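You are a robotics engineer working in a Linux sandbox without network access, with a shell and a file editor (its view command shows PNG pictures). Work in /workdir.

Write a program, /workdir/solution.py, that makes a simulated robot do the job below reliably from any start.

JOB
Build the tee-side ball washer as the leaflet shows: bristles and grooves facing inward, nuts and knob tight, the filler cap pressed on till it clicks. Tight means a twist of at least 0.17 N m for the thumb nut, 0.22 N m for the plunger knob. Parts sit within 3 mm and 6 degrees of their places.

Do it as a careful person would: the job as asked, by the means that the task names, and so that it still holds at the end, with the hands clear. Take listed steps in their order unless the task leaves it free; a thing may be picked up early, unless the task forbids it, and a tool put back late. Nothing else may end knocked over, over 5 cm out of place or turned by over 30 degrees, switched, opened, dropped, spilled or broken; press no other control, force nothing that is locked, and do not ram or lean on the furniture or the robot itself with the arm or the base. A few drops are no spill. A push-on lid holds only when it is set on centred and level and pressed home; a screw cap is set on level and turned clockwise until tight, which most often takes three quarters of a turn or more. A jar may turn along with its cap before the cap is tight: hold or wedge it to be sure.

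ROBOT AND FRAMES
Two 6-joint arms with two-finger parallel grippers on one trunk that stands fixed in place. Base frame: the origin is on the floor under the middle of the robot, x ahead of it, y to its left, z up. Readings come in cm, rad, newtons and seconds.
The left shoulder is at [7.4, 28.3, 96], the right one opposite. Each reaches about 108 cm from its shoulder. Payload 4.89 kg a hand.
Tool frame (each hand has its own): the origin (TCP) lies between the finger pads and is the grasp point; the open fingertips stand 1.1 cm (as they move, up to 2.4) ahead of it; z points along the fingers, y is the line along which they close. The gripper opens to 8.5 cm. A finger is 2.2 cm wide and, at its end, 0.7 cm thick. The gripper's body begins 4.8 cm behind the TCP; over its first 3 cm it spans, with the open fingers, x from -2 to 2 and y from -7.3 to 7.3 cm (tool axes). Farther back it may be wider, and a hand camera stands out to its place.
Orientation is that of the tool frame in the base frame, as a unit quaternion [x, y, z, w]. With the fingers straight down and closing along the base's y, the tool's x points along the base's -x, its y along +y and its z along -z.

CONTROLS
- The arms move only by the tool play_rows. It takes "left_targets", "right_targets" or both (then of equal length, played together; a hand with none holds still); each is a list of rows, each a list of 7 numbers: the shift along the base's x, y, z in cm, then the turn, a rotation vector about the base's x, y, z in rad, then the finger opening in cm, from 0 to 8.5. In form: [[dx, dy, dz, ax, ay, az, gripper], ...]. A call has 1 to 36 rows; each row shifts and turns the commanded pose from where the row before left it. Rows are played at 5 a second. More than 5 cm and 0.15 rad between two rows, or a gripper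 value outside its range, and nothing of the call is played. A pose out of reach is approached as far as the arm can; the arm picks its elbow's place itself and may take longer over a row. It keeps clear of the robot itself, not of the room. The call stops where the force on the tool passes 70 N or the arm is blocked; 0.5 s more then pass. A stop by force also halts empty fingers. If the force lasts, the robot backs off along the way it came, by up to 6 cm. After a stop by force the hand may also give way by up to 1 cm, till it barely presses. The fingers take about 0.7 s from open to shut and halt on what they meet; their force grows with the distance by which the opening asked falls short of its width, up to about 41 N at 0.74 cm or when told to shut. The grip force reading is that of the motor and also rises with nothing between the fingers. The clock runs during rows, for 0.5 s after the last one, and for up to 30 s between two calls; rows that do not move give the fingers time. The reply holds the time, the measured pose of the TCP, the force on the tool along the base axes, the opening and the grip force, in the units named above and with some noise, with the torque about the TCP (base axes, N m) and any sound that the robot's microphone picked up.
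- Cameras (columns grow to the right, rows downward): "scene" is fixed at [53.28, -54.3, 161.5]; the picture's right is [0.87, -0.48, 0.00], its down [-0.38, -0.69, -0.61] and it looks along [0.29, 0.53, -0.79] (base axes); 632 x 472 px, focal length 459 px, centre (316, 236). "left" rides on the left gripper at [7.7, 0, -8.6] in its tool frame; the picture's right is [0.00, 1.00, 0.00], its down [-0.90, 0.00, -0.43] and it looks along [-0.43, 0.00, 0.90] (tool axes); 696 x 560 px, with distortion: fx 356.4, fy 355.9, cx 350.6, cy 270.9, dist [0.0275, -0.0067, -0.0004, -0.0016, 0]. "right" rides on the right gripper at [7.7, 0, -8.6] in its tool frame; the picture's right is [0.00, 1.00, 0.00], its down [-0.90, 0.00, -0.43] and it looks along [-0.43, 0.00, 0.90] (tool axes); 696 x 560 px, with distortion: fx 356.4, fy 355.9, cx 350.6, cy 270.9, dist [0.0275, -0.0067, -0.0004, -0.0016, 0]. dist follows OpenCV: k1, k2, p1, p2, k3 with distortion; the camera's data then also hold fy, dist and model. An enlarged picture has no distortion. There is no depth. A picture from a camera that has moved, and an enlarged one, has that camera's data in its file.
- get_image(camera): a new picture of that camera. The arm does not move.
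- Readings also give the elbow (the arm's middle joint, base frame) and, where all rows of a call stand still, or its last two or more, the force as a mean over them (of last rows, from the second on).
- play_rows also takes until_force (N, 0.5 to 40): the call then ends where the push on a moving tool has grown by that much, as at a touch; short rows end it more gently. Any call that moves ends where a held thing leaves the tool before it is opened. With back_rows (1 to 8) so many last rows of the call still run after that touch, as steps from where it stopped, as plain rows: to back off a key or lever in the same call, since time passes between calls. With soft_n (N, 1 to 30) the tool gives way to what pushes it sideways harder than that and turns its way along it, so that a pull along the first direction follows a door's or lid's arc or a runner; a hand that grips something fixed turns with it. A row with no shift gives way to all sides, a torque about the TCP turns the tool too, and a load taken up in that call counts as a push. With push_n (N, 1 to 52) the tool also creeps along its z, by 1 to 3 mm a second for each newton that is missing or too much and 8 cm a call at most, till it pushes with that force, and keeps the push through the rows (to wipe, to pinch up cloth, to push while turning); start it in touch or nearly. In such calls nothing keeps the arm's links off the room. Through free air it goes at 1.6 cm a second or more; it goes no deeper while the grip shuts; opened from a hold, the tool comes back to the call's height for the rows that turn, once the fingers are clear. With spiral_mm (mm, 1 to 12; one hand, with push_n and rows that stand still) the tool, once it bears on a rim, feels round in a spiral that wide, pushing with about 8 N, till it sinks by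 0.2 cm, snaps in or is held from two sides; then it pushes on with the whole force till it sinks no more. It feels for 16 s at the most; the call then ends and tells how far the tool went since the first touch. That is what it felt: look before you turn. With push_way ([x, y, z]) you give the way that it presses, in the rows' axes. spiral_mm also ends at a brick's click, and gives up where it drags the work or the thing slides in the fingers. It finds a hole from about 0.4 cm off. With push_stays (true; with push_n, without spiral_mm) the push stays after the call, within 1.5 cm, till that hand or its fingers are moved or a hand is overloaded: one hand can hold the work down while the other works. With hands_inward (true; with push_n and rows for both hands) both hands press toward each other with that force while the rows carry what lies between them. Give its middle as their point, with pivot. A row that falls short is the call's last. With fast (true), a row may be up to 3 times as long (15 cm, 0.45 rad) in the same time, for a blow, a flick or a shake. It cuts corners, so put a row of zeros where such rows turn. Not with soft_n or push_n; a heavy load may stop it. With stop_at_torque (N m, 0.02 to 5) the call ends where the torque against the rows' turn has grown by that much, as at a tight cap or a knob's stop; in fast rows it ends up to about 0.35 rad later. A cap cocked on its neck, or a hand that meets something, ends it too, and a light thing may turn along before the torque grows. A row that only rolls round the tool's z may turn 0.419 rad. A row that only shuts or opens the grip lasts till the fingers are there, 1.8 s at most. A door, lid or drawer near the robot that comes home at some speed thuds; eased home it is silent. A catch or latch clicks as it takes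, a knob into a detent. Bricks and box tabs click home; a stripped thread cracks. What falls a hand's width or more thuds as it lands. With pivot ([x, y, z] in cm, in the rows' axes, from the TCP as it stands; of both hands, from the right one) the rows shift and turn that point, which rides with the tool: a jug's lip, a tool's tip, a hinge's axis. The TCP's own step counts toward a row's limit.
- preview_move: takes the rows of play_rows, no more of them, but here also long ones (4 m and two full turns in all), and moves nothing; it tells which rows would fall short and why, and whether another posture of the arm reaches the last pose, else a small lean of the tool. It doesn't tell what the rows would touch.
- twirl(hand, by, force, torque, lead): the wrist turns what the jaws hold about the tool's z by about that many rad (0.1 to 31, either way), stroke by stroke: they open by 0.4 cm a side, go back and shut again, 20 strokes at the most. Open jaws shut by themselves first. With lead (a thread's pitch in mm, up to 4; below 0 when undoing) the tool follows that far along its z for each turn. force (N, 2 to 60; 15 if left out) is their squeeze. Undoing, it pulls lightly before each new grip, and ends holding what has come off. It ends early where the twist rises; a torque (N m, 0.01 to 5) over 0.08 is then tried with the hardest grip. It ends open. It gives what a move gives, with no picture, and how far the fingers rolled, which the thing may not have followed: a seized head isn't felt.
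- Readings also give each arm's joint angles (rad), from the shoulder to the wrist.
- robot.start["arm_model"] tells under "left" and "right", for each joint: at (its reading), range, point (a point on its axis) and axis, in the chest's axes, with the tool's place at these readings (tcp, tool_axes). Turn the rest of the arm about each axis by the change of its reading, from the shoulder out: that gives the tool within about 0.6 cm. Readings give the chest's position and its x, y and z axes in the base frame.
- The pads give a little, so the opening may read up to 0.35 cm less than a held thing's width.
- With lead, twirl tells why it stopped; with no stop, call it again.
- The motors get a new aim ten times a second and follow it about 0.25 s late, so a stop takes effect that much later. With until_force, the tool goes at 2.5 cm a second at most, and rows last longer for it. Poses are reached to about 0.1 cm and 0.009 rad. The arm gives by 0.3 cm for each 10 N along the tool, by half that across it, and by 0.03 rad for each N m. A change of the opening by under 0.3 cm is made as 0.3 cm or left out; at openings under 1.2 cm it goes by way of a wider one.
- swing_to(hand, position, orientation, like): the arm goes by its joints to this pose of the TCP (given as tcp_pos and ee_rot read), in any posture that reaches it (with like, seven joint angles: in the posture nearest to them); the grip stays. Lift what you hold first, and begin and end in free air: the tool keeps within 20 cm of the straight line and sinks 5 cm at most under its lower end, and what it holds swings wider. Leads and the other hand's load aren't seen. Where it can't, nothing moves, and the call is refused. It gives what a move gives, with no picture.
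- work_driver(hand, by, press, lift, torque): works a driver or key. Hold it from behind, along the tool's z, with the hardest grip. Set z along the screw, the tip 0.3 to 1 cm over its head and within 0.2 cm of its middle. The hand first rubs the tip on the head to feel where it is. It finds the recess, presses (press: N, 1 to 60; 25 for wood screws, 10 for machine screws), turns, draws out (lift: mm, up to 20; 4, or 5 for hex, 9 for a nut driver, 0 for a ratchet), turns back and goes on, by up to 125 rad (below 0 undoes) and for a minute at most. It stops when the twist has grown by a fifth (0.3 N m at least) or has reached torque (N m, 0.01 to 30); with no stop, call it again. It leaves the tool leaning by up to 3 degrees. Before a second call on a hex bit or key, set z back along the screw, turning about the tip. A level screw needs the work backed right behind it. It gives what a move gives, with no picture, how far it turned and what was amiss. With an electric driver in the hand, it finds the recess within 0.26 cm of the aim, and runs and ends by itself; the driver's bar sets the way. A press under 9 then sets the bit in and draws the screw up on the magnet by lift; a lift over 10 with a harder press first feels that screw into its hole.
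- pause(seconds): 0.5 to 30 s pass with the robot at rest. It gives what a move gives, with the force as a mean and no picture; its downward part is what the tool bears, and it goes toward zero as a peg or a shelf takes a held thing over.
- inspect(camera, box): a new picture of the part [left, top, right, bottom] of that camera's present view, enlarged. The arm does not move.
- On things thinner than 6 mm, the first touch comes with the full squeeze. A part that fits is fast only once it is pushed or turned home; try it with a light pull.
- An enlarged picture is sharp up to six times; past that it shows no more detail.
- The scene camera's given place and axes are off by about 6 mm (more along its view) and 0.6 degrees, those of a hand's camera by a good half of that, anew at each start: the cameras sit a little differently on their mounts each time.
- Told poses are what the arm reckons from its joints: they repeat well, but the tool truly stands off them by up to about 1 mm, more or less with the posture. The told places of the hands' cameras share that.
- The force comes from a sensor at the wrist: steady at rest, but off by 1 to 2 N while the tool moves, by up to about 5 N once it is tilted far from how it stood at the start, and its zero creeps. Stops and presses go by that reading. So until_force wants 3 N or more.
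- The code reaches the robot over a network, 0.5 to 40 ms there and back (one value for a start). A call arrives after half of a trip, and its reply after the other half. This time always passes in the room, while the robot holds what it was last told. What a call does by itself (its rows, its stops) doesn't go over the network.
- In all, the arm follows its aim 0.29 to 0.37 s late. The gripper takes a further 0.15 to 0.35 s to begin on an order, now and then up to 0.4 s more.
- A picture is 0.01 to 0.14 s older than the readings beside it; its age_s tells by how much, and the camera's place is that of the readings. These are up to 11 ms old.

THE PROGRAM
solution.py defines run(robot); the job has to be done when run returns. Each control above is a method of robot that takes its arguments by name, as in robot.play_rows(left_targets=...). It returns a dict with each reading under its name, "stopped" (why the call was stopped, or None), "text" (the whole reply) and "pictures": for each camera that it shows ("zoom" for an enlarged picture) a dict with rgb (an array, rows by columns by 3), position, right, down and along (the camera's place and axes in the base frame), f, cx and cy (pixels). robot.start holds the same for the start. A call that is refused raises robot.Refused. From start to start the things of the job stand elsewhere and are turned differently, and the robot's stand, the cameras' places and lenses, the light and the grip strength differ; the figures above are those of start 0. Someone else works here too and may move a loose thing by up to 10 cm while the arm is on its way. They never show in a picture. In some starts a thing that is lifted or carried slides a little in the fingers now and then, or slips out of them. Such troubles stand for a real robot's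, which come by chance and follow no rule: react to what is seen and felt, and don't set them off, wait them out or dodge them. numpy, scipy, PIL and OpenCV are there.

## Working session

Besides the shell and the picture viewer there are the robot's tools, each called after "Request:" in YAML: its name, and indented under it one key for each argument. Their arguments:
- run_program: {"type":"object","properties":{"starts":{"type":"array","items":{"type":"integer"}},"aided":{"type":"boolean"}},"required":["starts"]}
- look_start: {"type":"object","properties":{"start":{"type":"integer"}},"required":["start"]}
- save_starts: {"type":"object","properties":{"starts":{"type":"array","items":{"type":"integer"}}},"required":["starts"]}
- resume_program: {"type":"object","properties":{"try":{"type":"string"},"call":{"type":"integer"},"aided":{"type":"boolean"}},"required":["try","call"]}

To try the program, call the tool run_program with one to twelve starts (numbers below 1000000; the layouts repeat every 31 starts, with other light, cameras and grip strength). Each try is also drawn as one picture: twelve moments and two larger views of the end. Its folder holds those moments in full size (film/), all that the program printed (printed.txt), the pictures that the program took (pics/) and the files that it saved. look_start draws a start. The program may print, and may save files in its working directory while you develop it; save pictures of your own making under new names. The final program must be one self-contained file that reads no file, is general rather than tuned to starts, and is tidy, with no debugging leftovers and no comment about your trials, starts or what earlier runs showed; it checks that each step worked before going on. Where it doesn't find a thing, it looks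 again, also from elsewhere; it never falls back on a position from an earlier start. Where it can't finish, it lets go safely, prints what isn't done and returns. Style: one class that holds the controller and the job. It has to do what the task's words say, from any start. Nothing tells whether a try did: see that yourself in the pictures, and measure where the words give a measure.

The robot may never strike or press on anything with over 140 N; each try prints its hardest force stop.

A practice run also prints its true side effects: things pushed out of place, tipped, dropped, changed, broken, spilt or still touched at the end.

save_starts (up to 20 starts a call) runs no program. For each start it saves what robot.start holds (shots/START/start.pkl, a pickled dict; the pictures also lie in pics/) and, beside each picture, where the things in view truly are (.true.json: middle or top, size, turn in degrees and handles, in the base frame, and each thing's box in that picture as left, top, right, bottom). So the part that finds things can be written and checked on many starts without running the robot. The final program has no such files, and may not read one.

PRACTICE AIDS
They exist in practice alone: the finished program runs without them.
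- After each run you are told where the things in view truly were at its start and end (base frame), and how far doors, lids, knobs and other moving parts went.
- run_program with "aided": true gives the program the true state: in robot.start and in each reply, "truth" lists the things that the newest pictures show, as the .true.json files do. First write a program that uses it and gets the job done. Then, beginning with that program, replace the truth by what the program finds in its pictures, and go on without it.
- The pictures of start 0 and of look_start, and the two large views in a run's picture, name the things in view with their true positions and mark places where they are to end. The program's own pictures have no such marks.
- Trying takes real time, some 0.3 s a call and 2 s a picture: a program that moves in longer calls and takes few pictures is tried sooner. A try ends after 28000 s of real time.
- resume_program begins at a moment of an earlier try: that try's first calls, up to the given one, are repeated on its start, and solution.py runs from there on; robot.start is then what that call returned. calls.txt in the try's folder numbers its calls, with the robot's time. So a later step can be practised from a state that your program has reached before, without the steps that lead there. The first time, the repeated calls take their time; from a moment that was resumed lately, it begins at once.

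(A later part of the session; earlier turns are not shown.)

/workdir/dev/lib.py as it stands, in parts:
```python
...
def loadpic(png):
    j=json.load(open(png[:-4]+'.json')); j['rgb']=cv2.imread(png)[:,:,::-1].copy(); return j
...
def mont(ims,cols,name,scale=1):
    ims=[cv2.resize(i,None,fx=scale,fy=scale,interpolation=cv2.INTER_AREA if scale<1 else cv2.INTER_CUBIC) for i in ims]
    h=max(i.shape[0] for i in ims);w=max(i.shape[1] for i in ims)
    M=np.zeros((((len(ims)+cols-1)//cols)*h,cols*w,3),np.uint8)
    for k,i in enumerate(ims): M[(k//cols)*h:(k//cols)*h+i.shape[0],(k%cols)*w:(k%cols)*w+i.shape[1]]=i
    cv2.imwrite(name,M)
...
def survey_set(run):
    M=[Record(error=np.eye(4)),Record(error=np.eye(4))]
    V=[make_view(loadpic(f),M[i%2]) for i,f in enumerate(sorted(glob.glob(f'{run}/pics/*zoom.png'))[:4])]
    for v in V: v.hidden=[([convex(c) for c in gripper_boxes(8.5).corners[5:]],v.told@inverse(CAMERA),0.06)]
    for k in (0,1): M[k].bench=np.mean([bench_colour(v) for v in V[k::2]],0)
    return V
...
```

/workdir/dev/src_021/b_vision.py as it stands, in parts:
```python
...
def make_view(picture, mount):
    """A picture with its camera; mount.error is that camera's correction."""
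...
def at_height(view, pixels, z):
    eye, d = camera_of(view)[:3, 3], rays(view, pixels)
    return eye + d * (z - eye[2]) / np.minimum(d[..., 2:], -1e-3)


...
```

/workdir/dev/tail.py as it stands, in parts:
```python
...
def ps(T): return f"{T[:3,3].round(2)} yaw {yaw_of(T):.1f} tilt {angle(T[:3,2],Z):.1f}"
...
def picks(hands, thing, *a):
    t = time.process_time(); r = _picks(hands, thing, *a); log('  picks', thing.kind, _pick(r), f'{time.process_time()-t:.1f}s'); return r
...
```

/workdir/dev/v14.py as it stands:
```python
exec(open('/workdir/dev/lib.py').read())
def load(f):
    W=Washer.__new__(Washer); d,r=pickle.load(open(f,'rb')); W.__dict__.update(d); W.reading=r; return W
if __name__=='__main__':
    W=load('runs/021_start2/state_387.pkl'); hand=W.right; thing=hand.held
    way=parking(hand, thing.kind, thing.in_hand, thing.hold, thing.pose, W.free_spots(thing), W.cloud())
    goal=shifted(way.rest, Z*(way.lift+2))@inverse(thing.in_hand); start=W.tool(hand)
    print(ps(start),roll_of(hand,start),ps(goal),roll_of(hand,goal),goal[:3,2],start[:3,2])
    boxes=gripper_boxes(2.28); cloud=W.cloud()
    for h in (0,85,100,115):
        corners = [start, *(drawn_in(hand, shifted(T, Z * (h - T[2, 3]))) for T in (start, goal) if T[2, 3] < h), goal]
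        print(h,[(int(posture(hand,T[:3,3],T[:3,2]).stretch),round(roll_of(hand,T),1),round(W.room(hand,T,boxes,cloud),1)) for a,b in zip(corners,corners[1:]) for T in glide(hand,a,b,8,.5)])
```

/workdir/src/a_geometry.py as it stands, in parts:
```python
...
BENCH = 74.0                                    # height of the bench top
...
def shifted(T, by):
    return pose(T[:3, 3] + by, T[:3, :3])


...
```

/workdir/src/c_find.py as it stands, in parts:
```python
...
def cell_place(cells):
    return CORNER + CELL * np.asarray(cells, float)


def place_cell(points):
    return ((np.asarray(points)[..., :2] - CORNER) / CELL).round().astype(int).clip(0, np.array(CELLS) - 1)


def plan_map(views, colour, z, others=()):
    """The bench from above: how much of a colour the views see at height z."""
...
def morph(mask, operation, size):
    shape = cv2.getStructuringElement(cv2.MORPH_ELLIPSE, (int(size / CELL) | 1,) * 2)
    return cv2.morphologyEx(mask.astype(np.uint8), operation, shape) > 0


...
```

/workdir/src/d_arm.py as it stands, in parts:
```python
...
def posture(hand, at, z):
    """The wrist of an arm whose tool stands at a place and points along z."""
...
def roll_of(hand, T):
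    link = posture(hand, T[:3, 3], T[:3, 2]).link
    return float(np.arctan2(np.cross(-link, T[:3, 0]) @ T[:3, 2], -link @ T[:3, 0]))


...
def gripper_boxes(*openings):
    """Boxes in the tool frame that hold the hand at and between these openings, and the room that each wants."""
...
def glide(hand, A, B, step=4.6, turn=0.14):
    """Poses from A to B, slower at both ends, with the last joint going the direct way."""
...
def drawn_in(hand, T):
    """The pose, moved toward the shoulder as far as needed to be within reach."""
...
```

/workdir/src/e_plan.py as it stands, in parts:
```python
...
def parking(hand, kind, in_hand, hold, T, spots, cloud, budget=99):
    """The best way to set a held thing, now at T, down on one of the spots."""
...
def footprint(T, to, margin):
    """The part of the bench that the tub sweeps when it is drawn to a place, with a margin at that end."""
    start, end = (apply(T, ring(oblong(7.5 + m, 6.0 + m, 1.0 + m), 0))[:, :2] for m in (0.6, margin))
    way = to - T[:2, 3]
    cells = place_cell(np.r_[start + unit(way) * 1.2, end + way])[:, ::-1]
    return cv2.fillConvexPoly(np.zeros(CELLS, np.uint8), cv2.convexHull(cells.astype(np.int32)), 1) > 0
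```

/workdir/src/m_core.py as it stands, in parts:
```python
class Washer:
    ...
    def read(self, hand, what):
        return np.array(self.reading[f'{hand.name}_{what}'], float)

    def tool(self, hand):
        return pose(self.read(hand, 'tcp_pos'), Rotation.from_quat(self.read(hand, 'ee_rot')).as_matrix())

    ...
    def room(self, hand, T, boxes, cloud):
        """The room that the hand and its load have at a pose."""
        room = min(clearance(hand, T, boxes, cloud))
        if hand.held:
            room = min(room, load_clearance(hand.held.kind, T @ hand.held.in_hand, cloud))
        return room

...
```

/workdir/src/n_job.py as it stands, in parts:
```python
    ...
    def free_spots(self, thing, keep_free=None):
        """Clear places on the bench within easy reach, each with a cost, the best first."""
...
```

```bash
cd /workdir; dev/L 022_start24 305 320; dev/L 022_start19 36 52 260; grep -l leant runs/022*/printed.txt runs/022*/*.txt 2>/dev/null | head
```

```text
305 stock 1.8s [292, 293, 295, 296] tub [67.7 7. 81.5] -86/0; block [75. 34. 76.] -59/0; knob [ 74.8 -43.2 76.1] 1/2; bumper [ 83.2 -11.1 74.5] 36/11; cap [106.3 -37.2 74.2] -1/5; nut [ 79.5
305 STEP nut
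311 recognise nut [307, 309, 311] [75.16 9.18 75.11] yaw 2.2 tilt 180.0 found 0.78 n 252 cr 0.92 ev 0.54 ov 0.79 3.1s
311 located nut TRUE-EST [ 0.04 0.02 -0.04] yaw -64.0 tilt 180 (est 2.2 180.0)
311 picks nut None 0.8s
311 picks nut left tool [75.63 9.32 76.79] yaw 17.2 tilt 148.0 w 2.28 op 4.279 cost 17.4 then {'rest': '[70.77 56.4 75.14] yaw 137.2 tilt 90.0', 'lift': 0.67, 'cost': 11.52} 295.9s
313 fit nut 313 [75.13 9.26 75.08] y2.3 f0.73 n83 d [-0.03 0.08 0. ] [ 0.1 -0.1 0.1]
316 took nut [75.6, 9.42, 79.33] F [0.2, 0.5, -2.3] T [-0.12, 0.19, 0.05] op 2.27 gf 27.0 
317 fit nut 317 [75.05 9.31 77.59] y2.2 f0.85 n67 d [-0.07 0.05 0.03] [-0.1 0. -0.1]
317 fit nut 317 [75.05 9.31 77.59] y2.2 f0.85 n67 d [-0.07 0.05 0.03] [-0.1 0. -0.1]
317 fit nut 317 [75.15 9.34 77.64] y2.2 f0.88 n66 d [0.03 0.08 0.08] [-0.1 0.3 -0. ]
317 fit nut 317 [75.03 9.3 77.37] y2.2 f0.48 n63 d [-0.09 0.03 0.11] [ 2.2 -6.9 0.1]
317 fit nut 317 [75.2 9.36 76.98] y2.2 f0.40 n77 d [0.08 0.09 0.03] [-1.3 4. -0. ]
317 fit nut 317 [75.08 9.32 76.72] y2.1 f0.32 n76 d [-0.03 0.06 0.07] [ 2.2 -7.3 -0.1]
317 in_hand [ 0.449 -0.064 1.774] [30.4 0.1 48.6] op 2.27
317 load TRUE-EST [ 0.05 -0.01 -0.05] yaw -64.0 tilt 180 (est 2.2 179.9)
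317 TROUBLE RuntimeError('the left hand has no free way') @ route < go < travel < set_down < bring_near < fetch < put_on < fit_part
320 TROUBLE RuntimeError('the left hand has no free way') @ route < wide_views < recover
37 recognise cover [35, 37] [65.14 1.42 74.04] yaw 97.4 tilt 0.6 found 0.94 n 420 cr 0.94 ev 2.01 ov 0.82 1.1s
37 located cover TRUE-EST [ 0.04 0.07 -0. ] yaw 98.0 tilt 0 (est 97.4 0.0)
37 picks cover left tool [65.16 1.43 77.3 ] yaw -172.6 tilt 180.0 w 7.58 op 8.5 cost 5.4 then {'rest': '[89.6 56. 74. ] yaw 97.4 tilt 0.0', 'lift': 0.0, 'cost': 3.63} 2.2s
40 fit cover 40 [65.18 1.48 74.01] y97.7 f0.96 n193 d [0.02 0.04 0.01] [0.1 0.1 0.3]
44 took cover [65.19, 1.48, 79.82] F [-0.1, -0.2, -2.4] T [0.06, -0.03, -0.03] op 7.6 gf 36.8 
45 fit cover 45 [65.13 1.46 76.57] y97.7 f0.97 n152 d [-0.02 -0.03 0. ] [ 0. -0.1 -0.1]
45 fit cover 45 [65.13 1.46 76.57] y97.7 f0.97 n152 d [-0.02 -0.03 0. ] [ 0. -0.1 -0.1]
45 fit cover 45 [65.13 1.46 76.58] y97.7 f0.98 n152 d [-0.03 -0.03 0.01] [ 0. -0.1 -0.1]
45 fit cover 45 [65.13 1.46 76.57] y97.7 f0.97 n152 d [-0.02 -0.03 0.3 ] [ 0. -0.1 -0.1]
45 fit cover 45 [65.13 1.53 75.93] y97.7 f0.62 n157 d [-0.03 0.04 -0.04] [ 0.1 -1.1 -0.1]
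45 fit cover 45 [65.31 1.53 75.73] y98.1 f0.58 n154 d [0.15 0.04 0.06] [ 0.2 -1.5 0.3]
45 fit cover 45 [65.38 1.52 75.36] y97.8 f0.47 n156 d [ 0.22 0.03 -0.01] [0. 0.2 0. ]
45 fit cover 45 [65.09 1.44 75.09] y97.9 f0.36 n162 d [-0.06 -0.05 0.02] [-0. 0.5 0.1]
45 fit cover 45 [65.16 1.43 74.78] y97.5 f0.35 n171 d [ 0. -0.06 0.01] [-0. 0.3 -0.3]
45 fit cover 45 [65.09 1.48 74.56] y98.4 f0.40 n172 d [-0.06 -0. 0.09] [ 0.1 -0.7 0.6]
45 fit cover 45 [65.12 1.41 74.19] y98.0 f0.42 n172 d [-0.04 -0.08 0.02] [-0.1 0.9 0.2]
45 fit cover 45 [65.23 1.46 73.95] y97.6 f0.44 n171 d [ 0.08 -0.02 0.08] [ 0.1 -0.6 -0.2]
45 fit cover 45 [65.14 1.58 73.58] y97.8 f0.38 n171 d [-0.02 0.09 0.01] [ 0.1 -0.5 -0. ]
45 in_hand [ 0.053 -0.025 3.248] [ 0. -0. -57.3] op 7.6
45 load TRUE-EST [ 0.06 0.05 -0.07] yaw 98.0 tilt 0 (est 97.7 0.2)
47 > rows l until_force=3 [89.65, 55.96, 78.52] F [-0.6, -0.3, 0.1] T [0.05, -0.11, -0.01] op 7.92 gf 0.2 stops so far: 1, the hardest at 70 N | stopped in row 4 (left hand): the force on the tool passed its limit at 70 N (the readings are from after the stop)
48 > rows l [89.66, 56.01, 78.46] F [-0.2, -0.5, -0.2] T [0.09, -0.03, -0.01] op 8.53 gf 0.1 stops so far: 1, the hardest at 70 N
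49 > rows l [89.68, 56.02, 82.44] F [-0.4, -0.4, -0.9] T [0.07, -0.07, -0.01] op 8.53 gf 0.0 stops so far: 1, the hardest at 70 N
49 stand [83.252 8.438] -> [70.5 4.5] [] cost 3.6 0.0s
50 > rows l [80.29, 5.86, 92.36] F [-0.4, -0.2, -0.2] T [0.03, -0.07, 0.01] op 4.63 gf 0.1 stops so far: 1, the hardest at 70 N
51 fit tub 51 [83.26 8.43 73.97] y-49.6 f0.86 n235 d [ 0. -0.01 -0.03] [ 0. -0. 0.]
52 > rows l until_force=8 [80.32, 5.84, 85.27] F [-0.5, -0.1, 0.0] T [0.06, -0.09, 0.01] op 4.63 gf 0.1 stops so far: 1, the hardest at 70 N
runs/022_start18/log.txt
runs/022_start24/log.txt
```

```bash
cd /workdir; sed -n 40,52p runs/022_start19/calls.txt; cat > solution.py <<'E'
def run(robot):
    r = robot.start
    print({k: v for k, v in r.items() if k.startswith('left')})
    robot.get_image(camera='left'); robot.get_image(camera='scene')
    robot.inspect(camera='scene', box=[380,40,560,180])
    for i in range(8):
        r = robot.play_rows(left_targets=[[0,0,-0.25,0,0,0,0]], until_force=3)
        print(r['left_tcp_pos'], r['left_force'], r['left_opening'], r['left_grip_force'], r['stopped'])
        if r['stopped']: break
    robot.get_image(camera='left')
E
```

```text
40 83.4 s inspect
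41 86.1 s play_rows
42 87.2 s play_rows
43 89.1 s play_rows
44 90.4 s play_rows
45 90.5 s inspect
46 97.3 s play_rows
47 98.6 s play_rows
48 99.7 s play_rows
49 101.3 s play_rows
50 106.2 s play_rows
51 106.3 s inspect
52 110.0 s play_rows
```

Request:
resume_program:
  try: "022_start19"
  call: 46

```text
start 19: the program ran to its end; ended at 102 s after 8 calls; force stops 0; side effects: tw lid is still touched; picture: runs/023_start19/film.png
truly, at the start (base frame, cm): washer tub middle [83.2, 8.4, 81.5], turned -50.0 degrees; brush strip middle [78.7, 40.4, 80.4], turned -99.0 degrees; brush strip middle [77.9, 35.5, 80.4], turned -99.0 degrees; brush strip middle [77.1, 30.5, 80.4], turned -99.0 degrees; brush strip middle [76.3, 25.6, 80.4], turned -99.0 degrees; guide rail middle [71.2, 42.6, 80.4], turned -99.0 degrees; guide rail middle [70.5, 38.1, 80.4], turned -99.0 degrees; ball paddle middle [69.1, 29.2, 82.8], turned -99.0 degrees; lid gasket middle [91.4, -12.8, 75.4], turned 154.0 degrees; washer cover middle [65.2, 1.5, 75.6], turned 98.0 degrees; splash bumper middle [74.6, -15.6, 74.4], turned 22.0 degrees; thumb nut middle [66.9, -15.2, 74.5], turned -95.0 degrees; thumb nut middle [83.7, -23.7, 74.5], turned -72.0 degrees; thumb nut middle [76.4, -8.0, 74.5], turned -93.0 degrees; thumb nut middle [108.8, -17.2, 74.5], turned 94.0 degrees; plunger knob middle [72.8, -30.7, 77.0], turned -173.0 degrees
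truly, at the end (base frame, cm): washer tub middle [83.2, 8.4, 81.5], turned -50.0 degrees; brush strip middle [78.7, 40.4, 80.4], turned -99.0 degrees; brush strip middle [77.9, 35.5, 80.4], turned -99.0 degrees; brush strip middle [77.1, 30.5, 80.4], turned -99.0 degrees; brush strip middle [76.3, 25.6, 80.4], turned -99.0 degrees; guide rail middle [71.2, 42.6, 80.4], turned -99.0 degrees; guide rail middle [70.5, 38.1, 80.4], turned -99.0 degrees; ball paddle middle [69.1, 29.2, 82.8], turned -99.0 degrees; lid gasket middle [91.4, -12.8, 75.4], turned 154.0 degrees; washer cover middle [89.6, 56.1, 75.6], turned 98.0 degrees; splash bumper middle [74.6, -15.6, 74.4], turned 22.0 degrees; thumb nut middle [66.9, -15.2, 74.5], turned -95.0 degrees; thumb nut middle [83.7, -23.7, 74.5], turned -72.0 degrees; thumb nut middle [76.4, -8.0, 74.5], turned -93.0 degrees; thumb nut middle [108.8, -17.2, 74.5], turned 94.0 degrees; plunger knob middle [72.8, -30.7, 77.0], turned -173.0 degrees
{'left_tcp_pos': [89.65, 56.14, 79.23], 'left_ee_rot': [-0.068, 0.998, 0.001, 0.0], 'left_force': [-0.6, -0.5, -1.9], 'left_ft_torque': [0.1, -0.1, 0.0], 'left_opening': 7.6, 'left_grip_force': 36.9, 'left_joint angles': [-0.326, 1.056, 0.0, 0.867, 1.923, 1.573, -0.188], 'left_elbow': [41.31, 53.19, 116.9], "left joints allow a turn about the tool's z of": [2.793, -3.142]}
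[89.65, 56.12, 78.98] [-0.6, -0.4, -1.9] 7.6 36.9 None
[89.66, 56.14, 78.69] [-0.5, -0.6, -2.2] 7.6 36.7 None
[89.66, 56.15, 78.47] [-0.6, -0.3, -2.1] 7.6 36.1 None
[89.65, 56.11, 78.3] [0.0, -0.2, -1.8] 7.6 36.7 stopped in row 1 (left hand): the force on the tool changed by as much as was asked; the commanded pose now lies on the row's line, as far along as the tool got
```

```bash
cd /workdir; ls runs/023_start19/pics; cat > /tmp/m.py <<'E'
exec(open('/workdir/dev/lib.py').read())
fs=sorted(glob.glob('runs/023_start19/pics/*.png'))[-4:]
mont([cv2.imread(f) for f in fs],2,'pics/m.png',0.9)
print(fs)
E
python /tmp/m.py
```

```text
062_left.json
062_left.png
063_scene.json
063_scene.png
064_zoom.json
064_zoom.png
069_left.json
069_left.png
['runs/023_start19/pics/062_left.png', 'runs/023_start19/pics/063_scene.png', 'runs/023_start19/pics/064_zoom.png', 'runs/023_start19/pics/069_left.png']
```

View /workdir/pics/m.png

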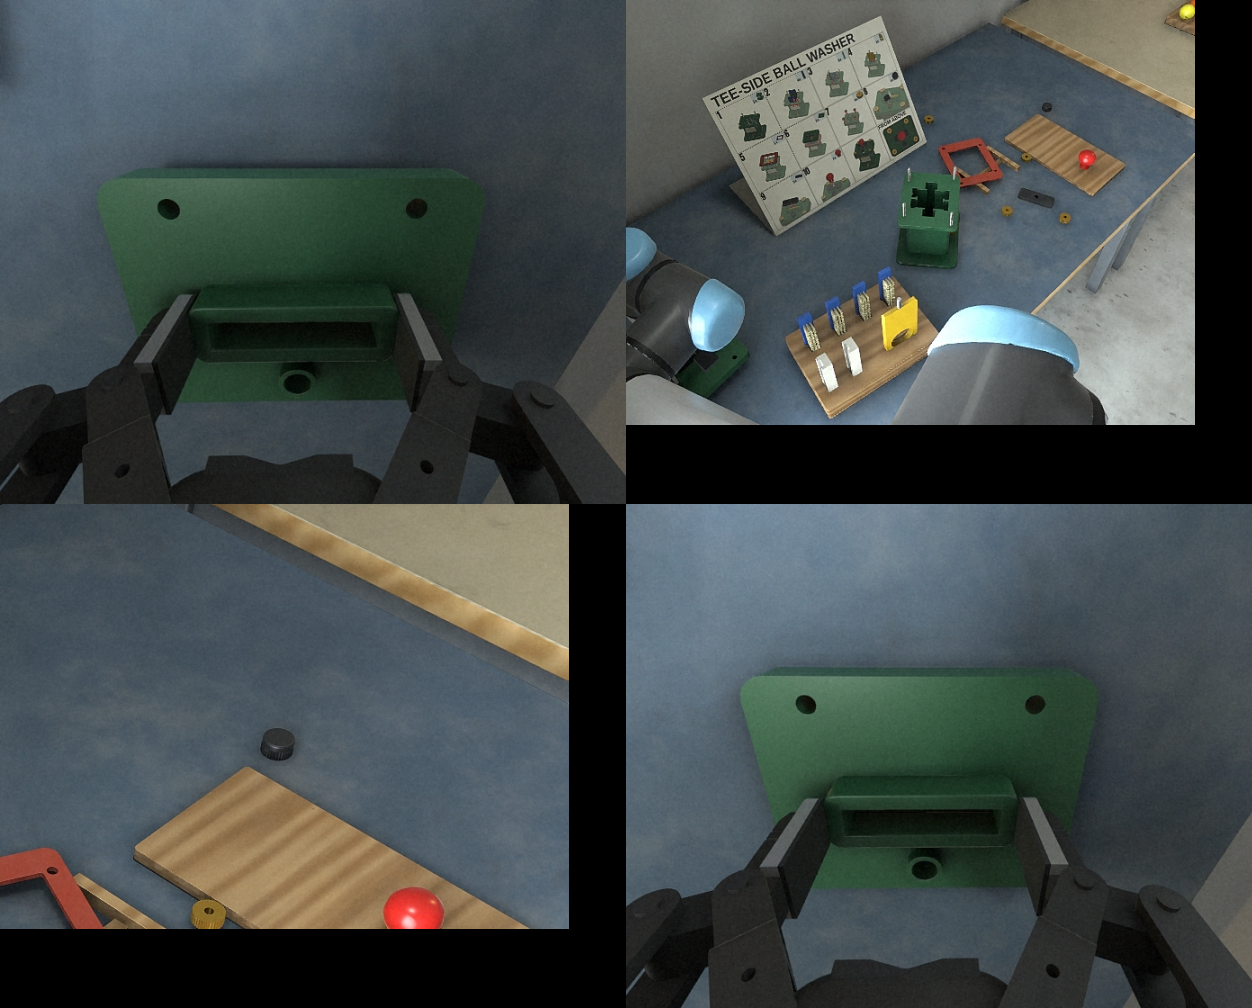

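```bash
cd /workdir; cat > dev/v19.py <<'E'
exec(open('/workdir/dev/v14.py').read().split("if __name__")[0])
W=load('runs/022_start21/state_52.pkl'); hand=W.left
thing=[t for t in W.things if t.kind=='bumper'][0]
keep=footprint(W.tub.pose, np.array([69.,6]), 6.0)
spots, cloud, rest = W.free_spots(thing, keep), W.cloud(), W.cloud([thing])
pick = picks(W.hands, thing, cloud, lambda hand, in_hand, grasp, budget: parking(hand, thing.kind, in_hand, grasp.hold, thing.pose, spots, rest, budget))
print(ps(pick.tool), pick.tool[:3,2])
goal=shifted(pick.tool,-3.5*pick.tool[:3,2]); start=W.tool(hand); boxes=gripper_boxes(4.8,8.5)
print(ps(start),roll_of(hand,start),ps(goal),roll_of(hand,goal),goal[:3,2],start[:3,2])
for h in (0,85,100,115):
    corners = [start, *(drawn_in(hand, shifted(T, Z * (h - T[2, 3]))) for T in (start, goal) if T[2, 3] < h), goal]
    print(h,[(int(posture(hand,T[:3,3],T[:3,2]).stretch),round(roll_of(hand,T),1),round(W.room(hand,T,boxes,cloud),1)) for a,b in zip(corners,corners[1:]) for T in glide(hand,a,b,3,.5)])
W=load('runs/022_start24/state_317.pkl'); hand=W.left; start=W.tool(hand); print(ps(start), start[:3,2], roll_of(hand,start)); cloud=W.cloud(); boxes=gripper_boxes(2.28)
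print([(round(W.room(hand,shifted(start,Z*h),boxes,cloud),1)) for h in range(0,30)])
print([(round(W.room(hand,shifted(start,-start[:3,2]*h),boxes,cloud),1)) for h in range(0,30)])
E
python dev/v19.py
```

```text
[83.404  8.256 76.605] yaw 176.11 tilt 140.00 [ 0.641 -0.044 -0.766]
[79.79  1.67 85.34] yaw 125.08 tilt 179.89 0.6176884708864661 [81.16   8.409 79.287] yaw 176.11 tilt 140.00 -0.1800224408179078 [ 0.641 -0.044 -0.766] [ 0.001  0.002 -1.   ]
0 [(71, 0.5, 3.0), (67, 0.3, np.float64(2.9)), (63, 0.1, np.float64(1.0)), (60, -0.1, np.float64(-0.3)), (59, -0.2, np.float64(0.6))]
85 [(71, 0.5, 3.0), (65, 0.2, np.float64(2.4)), (60, -0.0, np.float64(0.6)), (58, -0.2, np.float64(0.3)), (58, -0.2, np.float64(-0.7)), (58, -0.2, np.float64(-0.2)), (59, -0.2, np.float64(0.6))]
100 [(74, 0.6, 3.0), (75, 0.6, 3.0), (75, 0.6, 3.0), (76, 0.6, 3.0), (77, 0.6, 3.0), (78, 0.6, 3.0), (75, 0.5, 3.0), (69, 0.2, 3.0), (63, -0.0, 3.0), (61, -0.2, 3.0), (60, -0.2, 3.0), (60, -0.2, 3.0), (59, -0.2, np.float64(2.4)), (59, -0.2, np.float64(1.3)), (58, -0.2, np.float64(0.6)), (58, -0.2, np.float64(-0.6)), (58, -0.2, np.float64(-0.2)), (59, -0.2, np.float64(0.6))]
115 [(74, 0.6, 3.0), (74, 0.6, 3.0), (74, 0.6, 3.0), (74, 0.6, 3.0), (75, 0.6, 3.0), (75, 0.6, 3.0), (76, 0.6, 3.0), (77, 0.6, 3.0), (77, 0.6, 3.0), (78, 0.6, 3.0), (79, 0.6, 3.0), (80, 0.6, 3.0), (77, 0.5, 3.0), (73, 0.2, 3.0), (68, -0.0, 3.0), (66, -0.2, 3.0), (65, -0.2, 3.0), (64, -0.2, 3.0), (63, -0.2, 3.0), (62, -0.2, 3.0), (61, -0.2, 3.0), (60, -0.2, 3.0), (60, -0.2, 3.0), (59, -0.2, np.float64(2.4)), (59, -0.2, np.float64(1.3)), (58, -0.2, np.float64(0.6)), (58, -0.2, np.float64(-0.6)), (58, -0.2, np.float64(-0.2)), (59, -0.2, np.float64(0.6))]
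[75.6   9.42 79.33] yaw 17.34 tilt 148.04 [-0.505 -0.159 -0.848] 2.7206403422578633
[np.float64(1.5), np.float64(1.5), np.float64(1.3), np.float64(0.8), np.float64(0.6), np.float64(0.6), np.float64(0.5), np.float64(0.1), np.float64(0.1), np.float64(0.0), np.float64(0.1), 0.8, 1.1, 1.9, 2.7, 3.0, 3.0, 3.0, 3.0, 3.0, 3.0, 3.0, 3.0, 3.0, 3.0, 3.0, 3.0, 3.0, 3.0, 3.0]
[np.float64(1.5), np.float64(2.0), np.float64(2.3), np.float64(2.4), np.float64(2.8), 3.0, 3.0, 3.0, 3.0, 3.0, 3.0, 3.0, 3.0, 3.0, 3.0, 3.0, 3.0, 3.0, 3.0, 3.0, 3.0, 3.0, 3.0, 3.0, 3.0, 3.0, 3.0, 3.0, 3.0, 3.0]
```

```bash
cd /workdir; grep -h leant runs/022_start24/log.txt | head -3 | cut -c1-330; grep -h leant runs/022_start18/log.txt | head -2 | cut -c1-330; cat > dev/v20.py <<'E'
exec(open('/workdir/dev/v14.py').read().split("if __name__")[0])
seen={}
for d in sorted(glob.glob('runs/0[12]*')):
    s=int(d.split('start')[1]); f=sorted(glob.glob(d+'/stock_*.pkl'))
    if f and s not in seen:
        try: vs,things,bench=pickle.load(open(f[0],'rb'))
        except Exception as e: continue
        c=cell_place(np.argwhere(bench.top)); seen[s]=(d,c.min(0).round(1),c.max(0).round(1))
for s in sorted(seen): print(s,*seen[s])
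E
python dev/v20.py
```

```text
[329 753s/3141]    > rows l [71.48, 49.12, 96.34] F [-0.3, 0.6, -1.7] T [-0.19, 0.11, 0.09] op 2.27 gf 27.2 the left forearm leant on something, up to 27 N | stops so far: 1 | stopped in row 28 (left hand): the arm was blocked (forearm on something outside); the commanded pose is now the measured one
[330 755s/3143]    > rows l [45.99, 47.01, 107.97] F [0.0, 0.1, 0.0] T [-0.02, 0.0, -0.01] op 2.24 gf 26.4 the left forearm leant on something, up to 7 N | stops so far: 1
[625 1417s/2364]    > rows l [54.27, 65.95, 93.43] F [-0.3, -0.4, -0.4] T [0.05, -0.02, -0.01] op 8.47 gf 0.1 the left forearm leant on something, up to 51 N | stops so far: 1 | stopped in row 10 (left hand): the arm was blocked (forearm on something outside); the commanded pose is now the measured one
[626 1418s/2364]    > rows l [54.25, 65.94, 93.43] F [-0.4, -0.2, -0.4] T [0.02, -0.04, -0.01] op 8.47 gf 0.1 the left forearm leant on something, up to 10 N | stops so far: 1
0 runs/012_start0 [ 58.  -52.8] [123.6  78.2]
1 runs/021_start1 [ 58. -58.] [123.6  71. ]
2 runs/011_start2 [ 63.2 -57.6] [123.6  77.4]
3 runs/021_start3 [ 58.2 -62.8] [123.6  72.4]
4 runs/021_start4 [ 58.2 -53. ] [123.6  78.8]
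5 runs/021_start5 [ 58. -63.] [123.6  65.4]
6 runs/021_start6 [ 63.2 -73.2] [123.6  60.2]
7 runs/021_start7 [ 58. -53.] [123.6  75.6]
8 runs/021_start8 [ 58.  -72.8] [123.6  57.8]
9 runs/011_start9 [ 58.2 -52.8] [123.6  79.6]
10 runs/022_start10 [ 58.2 -52.8] [123.6  78. ]
11 runs/022_start11 [ 58.2 -58.2] [123.6  77.4]
12 runs/012_start12 [ 58.2 -63.2] [123.6  72.2]
13 runs/022_start13 [ 58.2 -62.6] [123.6  72.4]
14 runs/022_start14 [ 58.2 -72.8] [123.6  62.6]
15 runs/022_start15 [ 58.2 -52.8] [123.6  79.6]
16 runs/022_start16 [ 58.2 -63. ] [123.6  72.6]
17 runs/012_start17 [ 58.2 -58.2] [123.6  76.6]
18 runs/022_start18 [ 58.  -62.8] [123.6  69.4]
19 runs/022_start19 [ 58.  -63.2] [123.6  72.2]
20 runs/022_start20 [ 58.  -62.8] [123.6  72.6]
21 runs/022_start21 [ 58.2 -52.8] [123.6  79.6]
24 runs/022_start24 [ 58.2 -63. ] [123.6  72.4]
30 runs/022_start30 [ 58.2 -63. ] [123.6  66. ]
```

```bash
cd /workdir; ls runs/022_start24/film | head -20; cat > /tmp/m.py <<'E'
exec(open('/workdir/dev/lib.py').read())
ims=[]
for r in ('022_start24','022_start18','021_start8'):
    ims.append(cv2.imread(sorted(glob.glob(f'runs/{r}/film/*.png'))[-1]))
    ims.append(cv2.imread(sorted(glob.glob(f'runs/{r}/pics/*zoom.png'))[0]))
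print([i.shape for i in ims])
mont([cv2.resize(i,(600,int(600*i.shape[0]/i.shape[1]))) for i in ims],2,'pics/m.png',1)
E
python /tmp/m.py
```

```text
00_0s.png
01_36s.png
02_77s.png
03_119s.png
04_192s.png
05_295s.png
06_387s.png
07_550s.png
08_806s.png
09_998s.png
10_1166s.png
11_1368s.png
[(400, 640, 3), (562, 696, 3), (400, 640, 3), (562, 696, 3), (400, 640, 3), (562, 696, 3)]
```

View /workdir/pics/m.png

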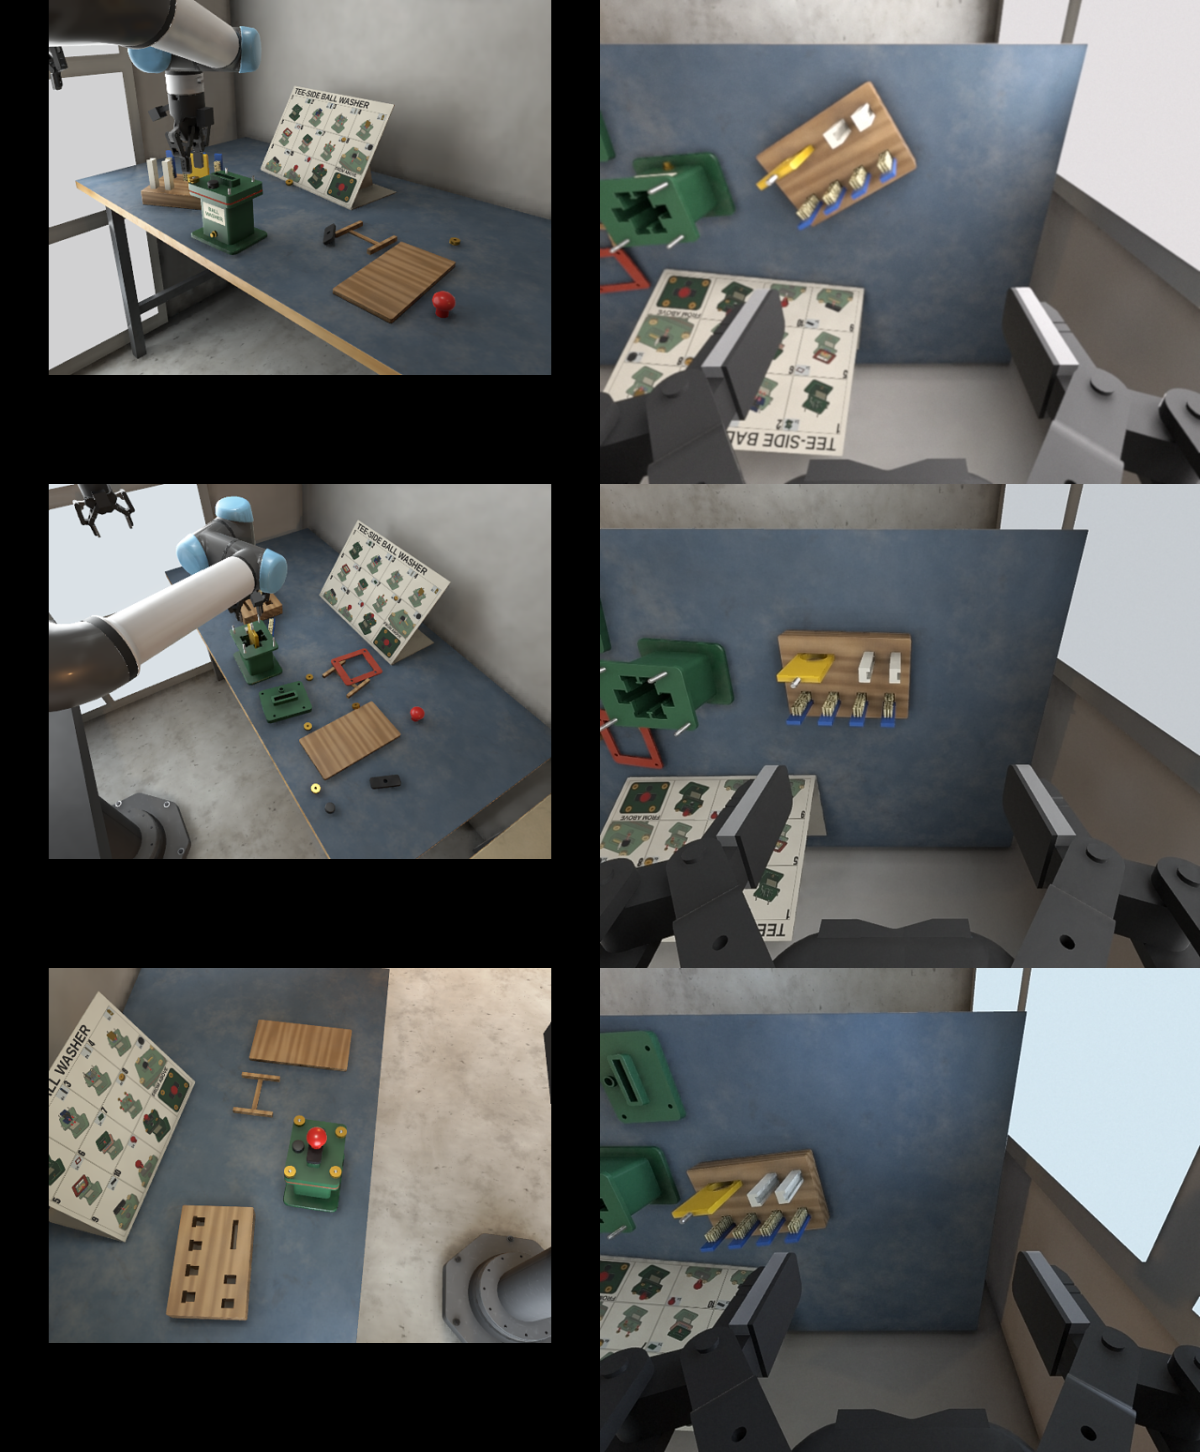

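```bash
cd /workdir; cat > /tmp/m.py <<'E'
exec(open('/workdir/dev/v14.py').read().split("if __name__")[0])
for r,px,edge in (('022_start24',(397,20),(487,45)),('022_start18',(399,25),(487,47)),('021_start8',(373,20),(425,45))):
    v=make_view(loadpic(sorted(glob.glob(f'runs/{r}/pics/*zoom.png'))[0]),Record(error=np.eye(4)))
    print(r, at_height(v,np.array(px)*1.16,0), at_height(v,np.array(edge)*1.16,74))
W=load('runs/022_start24/state_317.pkl'); h=W.left; print(h.base)
import subprocess
print(subprocess.run('ls runs/022_start24/state*; sed -n 318,332p runs/022_start24/calls.txt; dev/L 022_start24 318 331 250',shell=True,capture_output=True,text=True).stdout)
E
python /tmp/m.py
```

```text
022_start24 [47.018 77.006  0.   ] [58.123 72.193 74.   ]
022_start18 [48.183 77.849  0.   ] [58.297 72.273 74.   ]
021_start8 [47.259 68.639  0.   ] [58.303 62.745 74.   ]
[ 6.007 42.018 96.   ]
runs/022_start24/state_105.pkl
runs/022_start24/state_118.pkl
runs/022_start24/state_120.pkl
runs/022_start24/state_130.pkl
runs/022_start24/state_135.pkl
runs/022_start24/state_177.pkl
runs/022_start24/state_188.pkl
runs/022_start24/state_190.pkl
runs/022_start24/state_200.pkl
runs/022_start24/state_205.pkl
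runs/022_start24/state_242.pkl
runs/022_start24/state_265.pkl
runs/022_start24/state_288.pkl
runs/022_start24/state_317.pkl
runs/022_start24/state_32.pkl
runs/022_start24/state_320.pkl
runs/022_start24/state_323.pkl
runs/022_start24/state_333.pkl
runs/022_start24/state_349.pkl
runs/022_start24/state_396.pkl
runs/022_start24/state_407.pkl
runs/022_start24/state_417.pkl
runs/022_start24/state_427.pkl
runs/022_start24/state_435.pkl
runs/022_start24/state_454.pkl
runs/022_start24/state_473.pkl
runs/022_start24/state_49.pkl
runs/022_start24/state_512.pkl
runs/022_start24/state_545.pkl
runs/022_start24/state_604.pkl
runs/022_start24/state_62.pkl
runs/022_start24/state_623.pkl
318 733.0 s play_rows
319 734.5 s play_rows
320 735.4 s play_rows
321 736.8 s play_rows
322 738.3 s play_rows
323 739.2 s play_rows
324 740.5 s play_rows
325 742.0 s play_rows
326 742.9 s play_rows
327 744.1 s play_rows
328 745.6 s play_rows
329 752.7 s play_rows
330 755.2 s play_rows
331 756.1 s play_rows
332 757.4 s play_rows
320 TROUBLE RuntimeError('the left hand has no free way') @ route < wide_views < recover
323 TROUBLE RuntimeError('the left hand has no free way') @ route < wide_views < recover
326 RESULT FAILED nut the left hand has no free way
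329 > rows l [71.48, 49.12, 96.34] F [-0.3, 0.6, -1.7] T [-0.19, 0.11, 0.09] op 2.27 gf 27.2 the left forearm leant on something, up to 27 N | stops so far: 1 | stopped in row 28 (left hand): the arm was blocked (forearm on something outside); the co
330 > rows l [45.99, 47.01, 107.97] F [0.0, 0.1, 0.0] T [-0.02, 0.0, -0.01] op 2.24 gf 26.4 the left forearm leant on something, up to 7 N | stops so far: 1
331 > rows r [46.04, -46.98, 108.04] F [0.3, -0.3, 0.5] T [0.0, 0.07, 0.02] op 8.53 gf 0.1 stops so far: 1
```

```bash
cd /workdir; cat > /tmp/m.py <<'E'
exec(open('/workdir/dev/v14.py').read().split("if __name__")[0])
for d in sorted(glob.glob('runs/02[12]*')):
    V=survey_set(d)
    plain=plan_map(V,'bench',BENCH)
    (x0, y0), (x1, y1) = place_cell((68, -45)), place_cell((100, 50))
    out=[]
    for lv,th in ((0.7,0.7),(0.7,0.3),(0.3,0.5),(0.3,0.3),(0.15,0.5)):
        c=np.flatnonzero(morph((plain>lv)[x0:x1].mean(0,keepdims=True)>th,cv2.MORPH_OPEN,2.0)); out.append((round(-80+.2*c.min(),1),round(-80+.2*c.max(),1)))
    print(d[5:],[(float(a),float(b)) for a,b in out])
E
python /tmp/m.py
```

```text
021_start0 [(-53.2, 77.6), (-53.4, 79.8), (-53.4, 79.8), (-53.4, 79.8), (-53.6, 79.8)]
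021_start1 [(-57.6, 71.0), (-57.8, 77.8), (-57.8, 77.8), (-58.0, 78.0), (-58.0, 77.8)]
021_start2 [(-57.8, 77.4), (-57.8, 77.6), (-57.8, 77.6), (-58.0, 77.8), (-58.0, 77.8)]
021_start3 [(-62.4, 72.0), (-62.4, 72.4), (-62.4, 72.4), (-62.4, 72.4), (-62.4, 72.6)]
021_start4 [(-52.6, 78.2), (-52.8, 79.8), (-52.8, 79.8), (-53.8, 79.8), (-53.8, 79.8)]
021_start5 [(-62.8, 63.8), (-63.0, 68.0), (-63.2, 68.2), (-63.4, 72.2), (-66.4, 69.0)]
021_start6 [(-72.8, 60.2), (-72.8, 62.6), (-73.0, 62.6), (-73.0, 62.8), (-73.0, 62.8)]
021_start7 [(-53.4, 79.8), (-53.6, 79.8), (-53.8, 79.8), (-54.0, 79.8), (-54.0, 79.8)]
021_start8 [(-72.0, 58.0), (-72.2, 62.8), (-72.4, 62.6), (-72.6, 62.8), (-72.6, 62.8)]
021_start9 [(-53.6, 79.8), (-53.8, 79.8), (-54.0, 79.8), (-54.0, 79.8), (-54.0, 79.8)]
022_start10 [(-52.6, 78.8), (-52.6, 79.8), (-53.0, 79.8), (-53.4, 79.8), (-53.4, 79.8)]
022_start11 [(-57.2, 78.2), (-57.2, 78.2), (-57.4, 78.4), (-57.4, 78.4), (-57.6, 78.4)]
022_start13 [(-62.8, 72.6), (-63.0, 72.8), (-63.0, 72.8), (-63.0, 73.0), (-63.0, 73.0)]
022_start14 [(-72.8, 62.6), (-73.0, 63.0), (-73.0, 63.0), (-73.0, 63.2), (-73.0, 63.2)]
022_start15 [(-52.4, 79.8), (-52.6, 79.8), (-52.6, 79.8), (-52.8, 79.8), (-52.8, 79.8)]
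022_start16 [(-62.2, 71.8), (-62.2, 72.2), (-62.6, 72.2), (-62.6, 72.4), (-62.6, 72.4)]
022_start18 [(-63.0, 69.0), (-63.0, 72.2), (-63.2, 72.0), (-63.2, 72.2), (-63.2, 72.2)]
022_start19 [(-62.2, 70.8), (-62.4, 71.4), (-62.6, 71.4), (-62.6, 71.4), (-62.6, 71.4)]
022_start20 [(-63.2, 71.8), (-63.2, 72.2), (-63.8, 72.2), (-63.8, 72.2), (-63.8, 72.2)]
022_start21 [(-53.2, 79.8), (-53.4, 79.8), (-53.4, 79.8), (-53.6, 79.8), (-53.6, 79.8)]
022_start24 [(-63.2, 71.8), (-63.4, 72.2), (-63.4, 72.2), (-63.4, 72.2), (-63.4, 72.2)]
022_start30 [(-62.2, 63.6), (-62.4, 67.2), (-62.6, 66.2), (-62.8, 68.8), (-62.8, 68.4)]
```

```bash
cd /workdir; cat > /tmp/m.py <<'E'
exec(open('/workdir/dev/v14.py').read().split("if __name__")[0])
ims=[]
for d in ('021_start0','022_start15'):
    fs=sorted(glob.glob(f'runs/{d}/pics/*zoom.png'))
    ims+=[cv2.imread(fs[1]),cv2.imread(fs[3])]
mont(ims,2,'pics/m.png',0.8)
E
python /tmp/m.py
```

```text
(no output)
```

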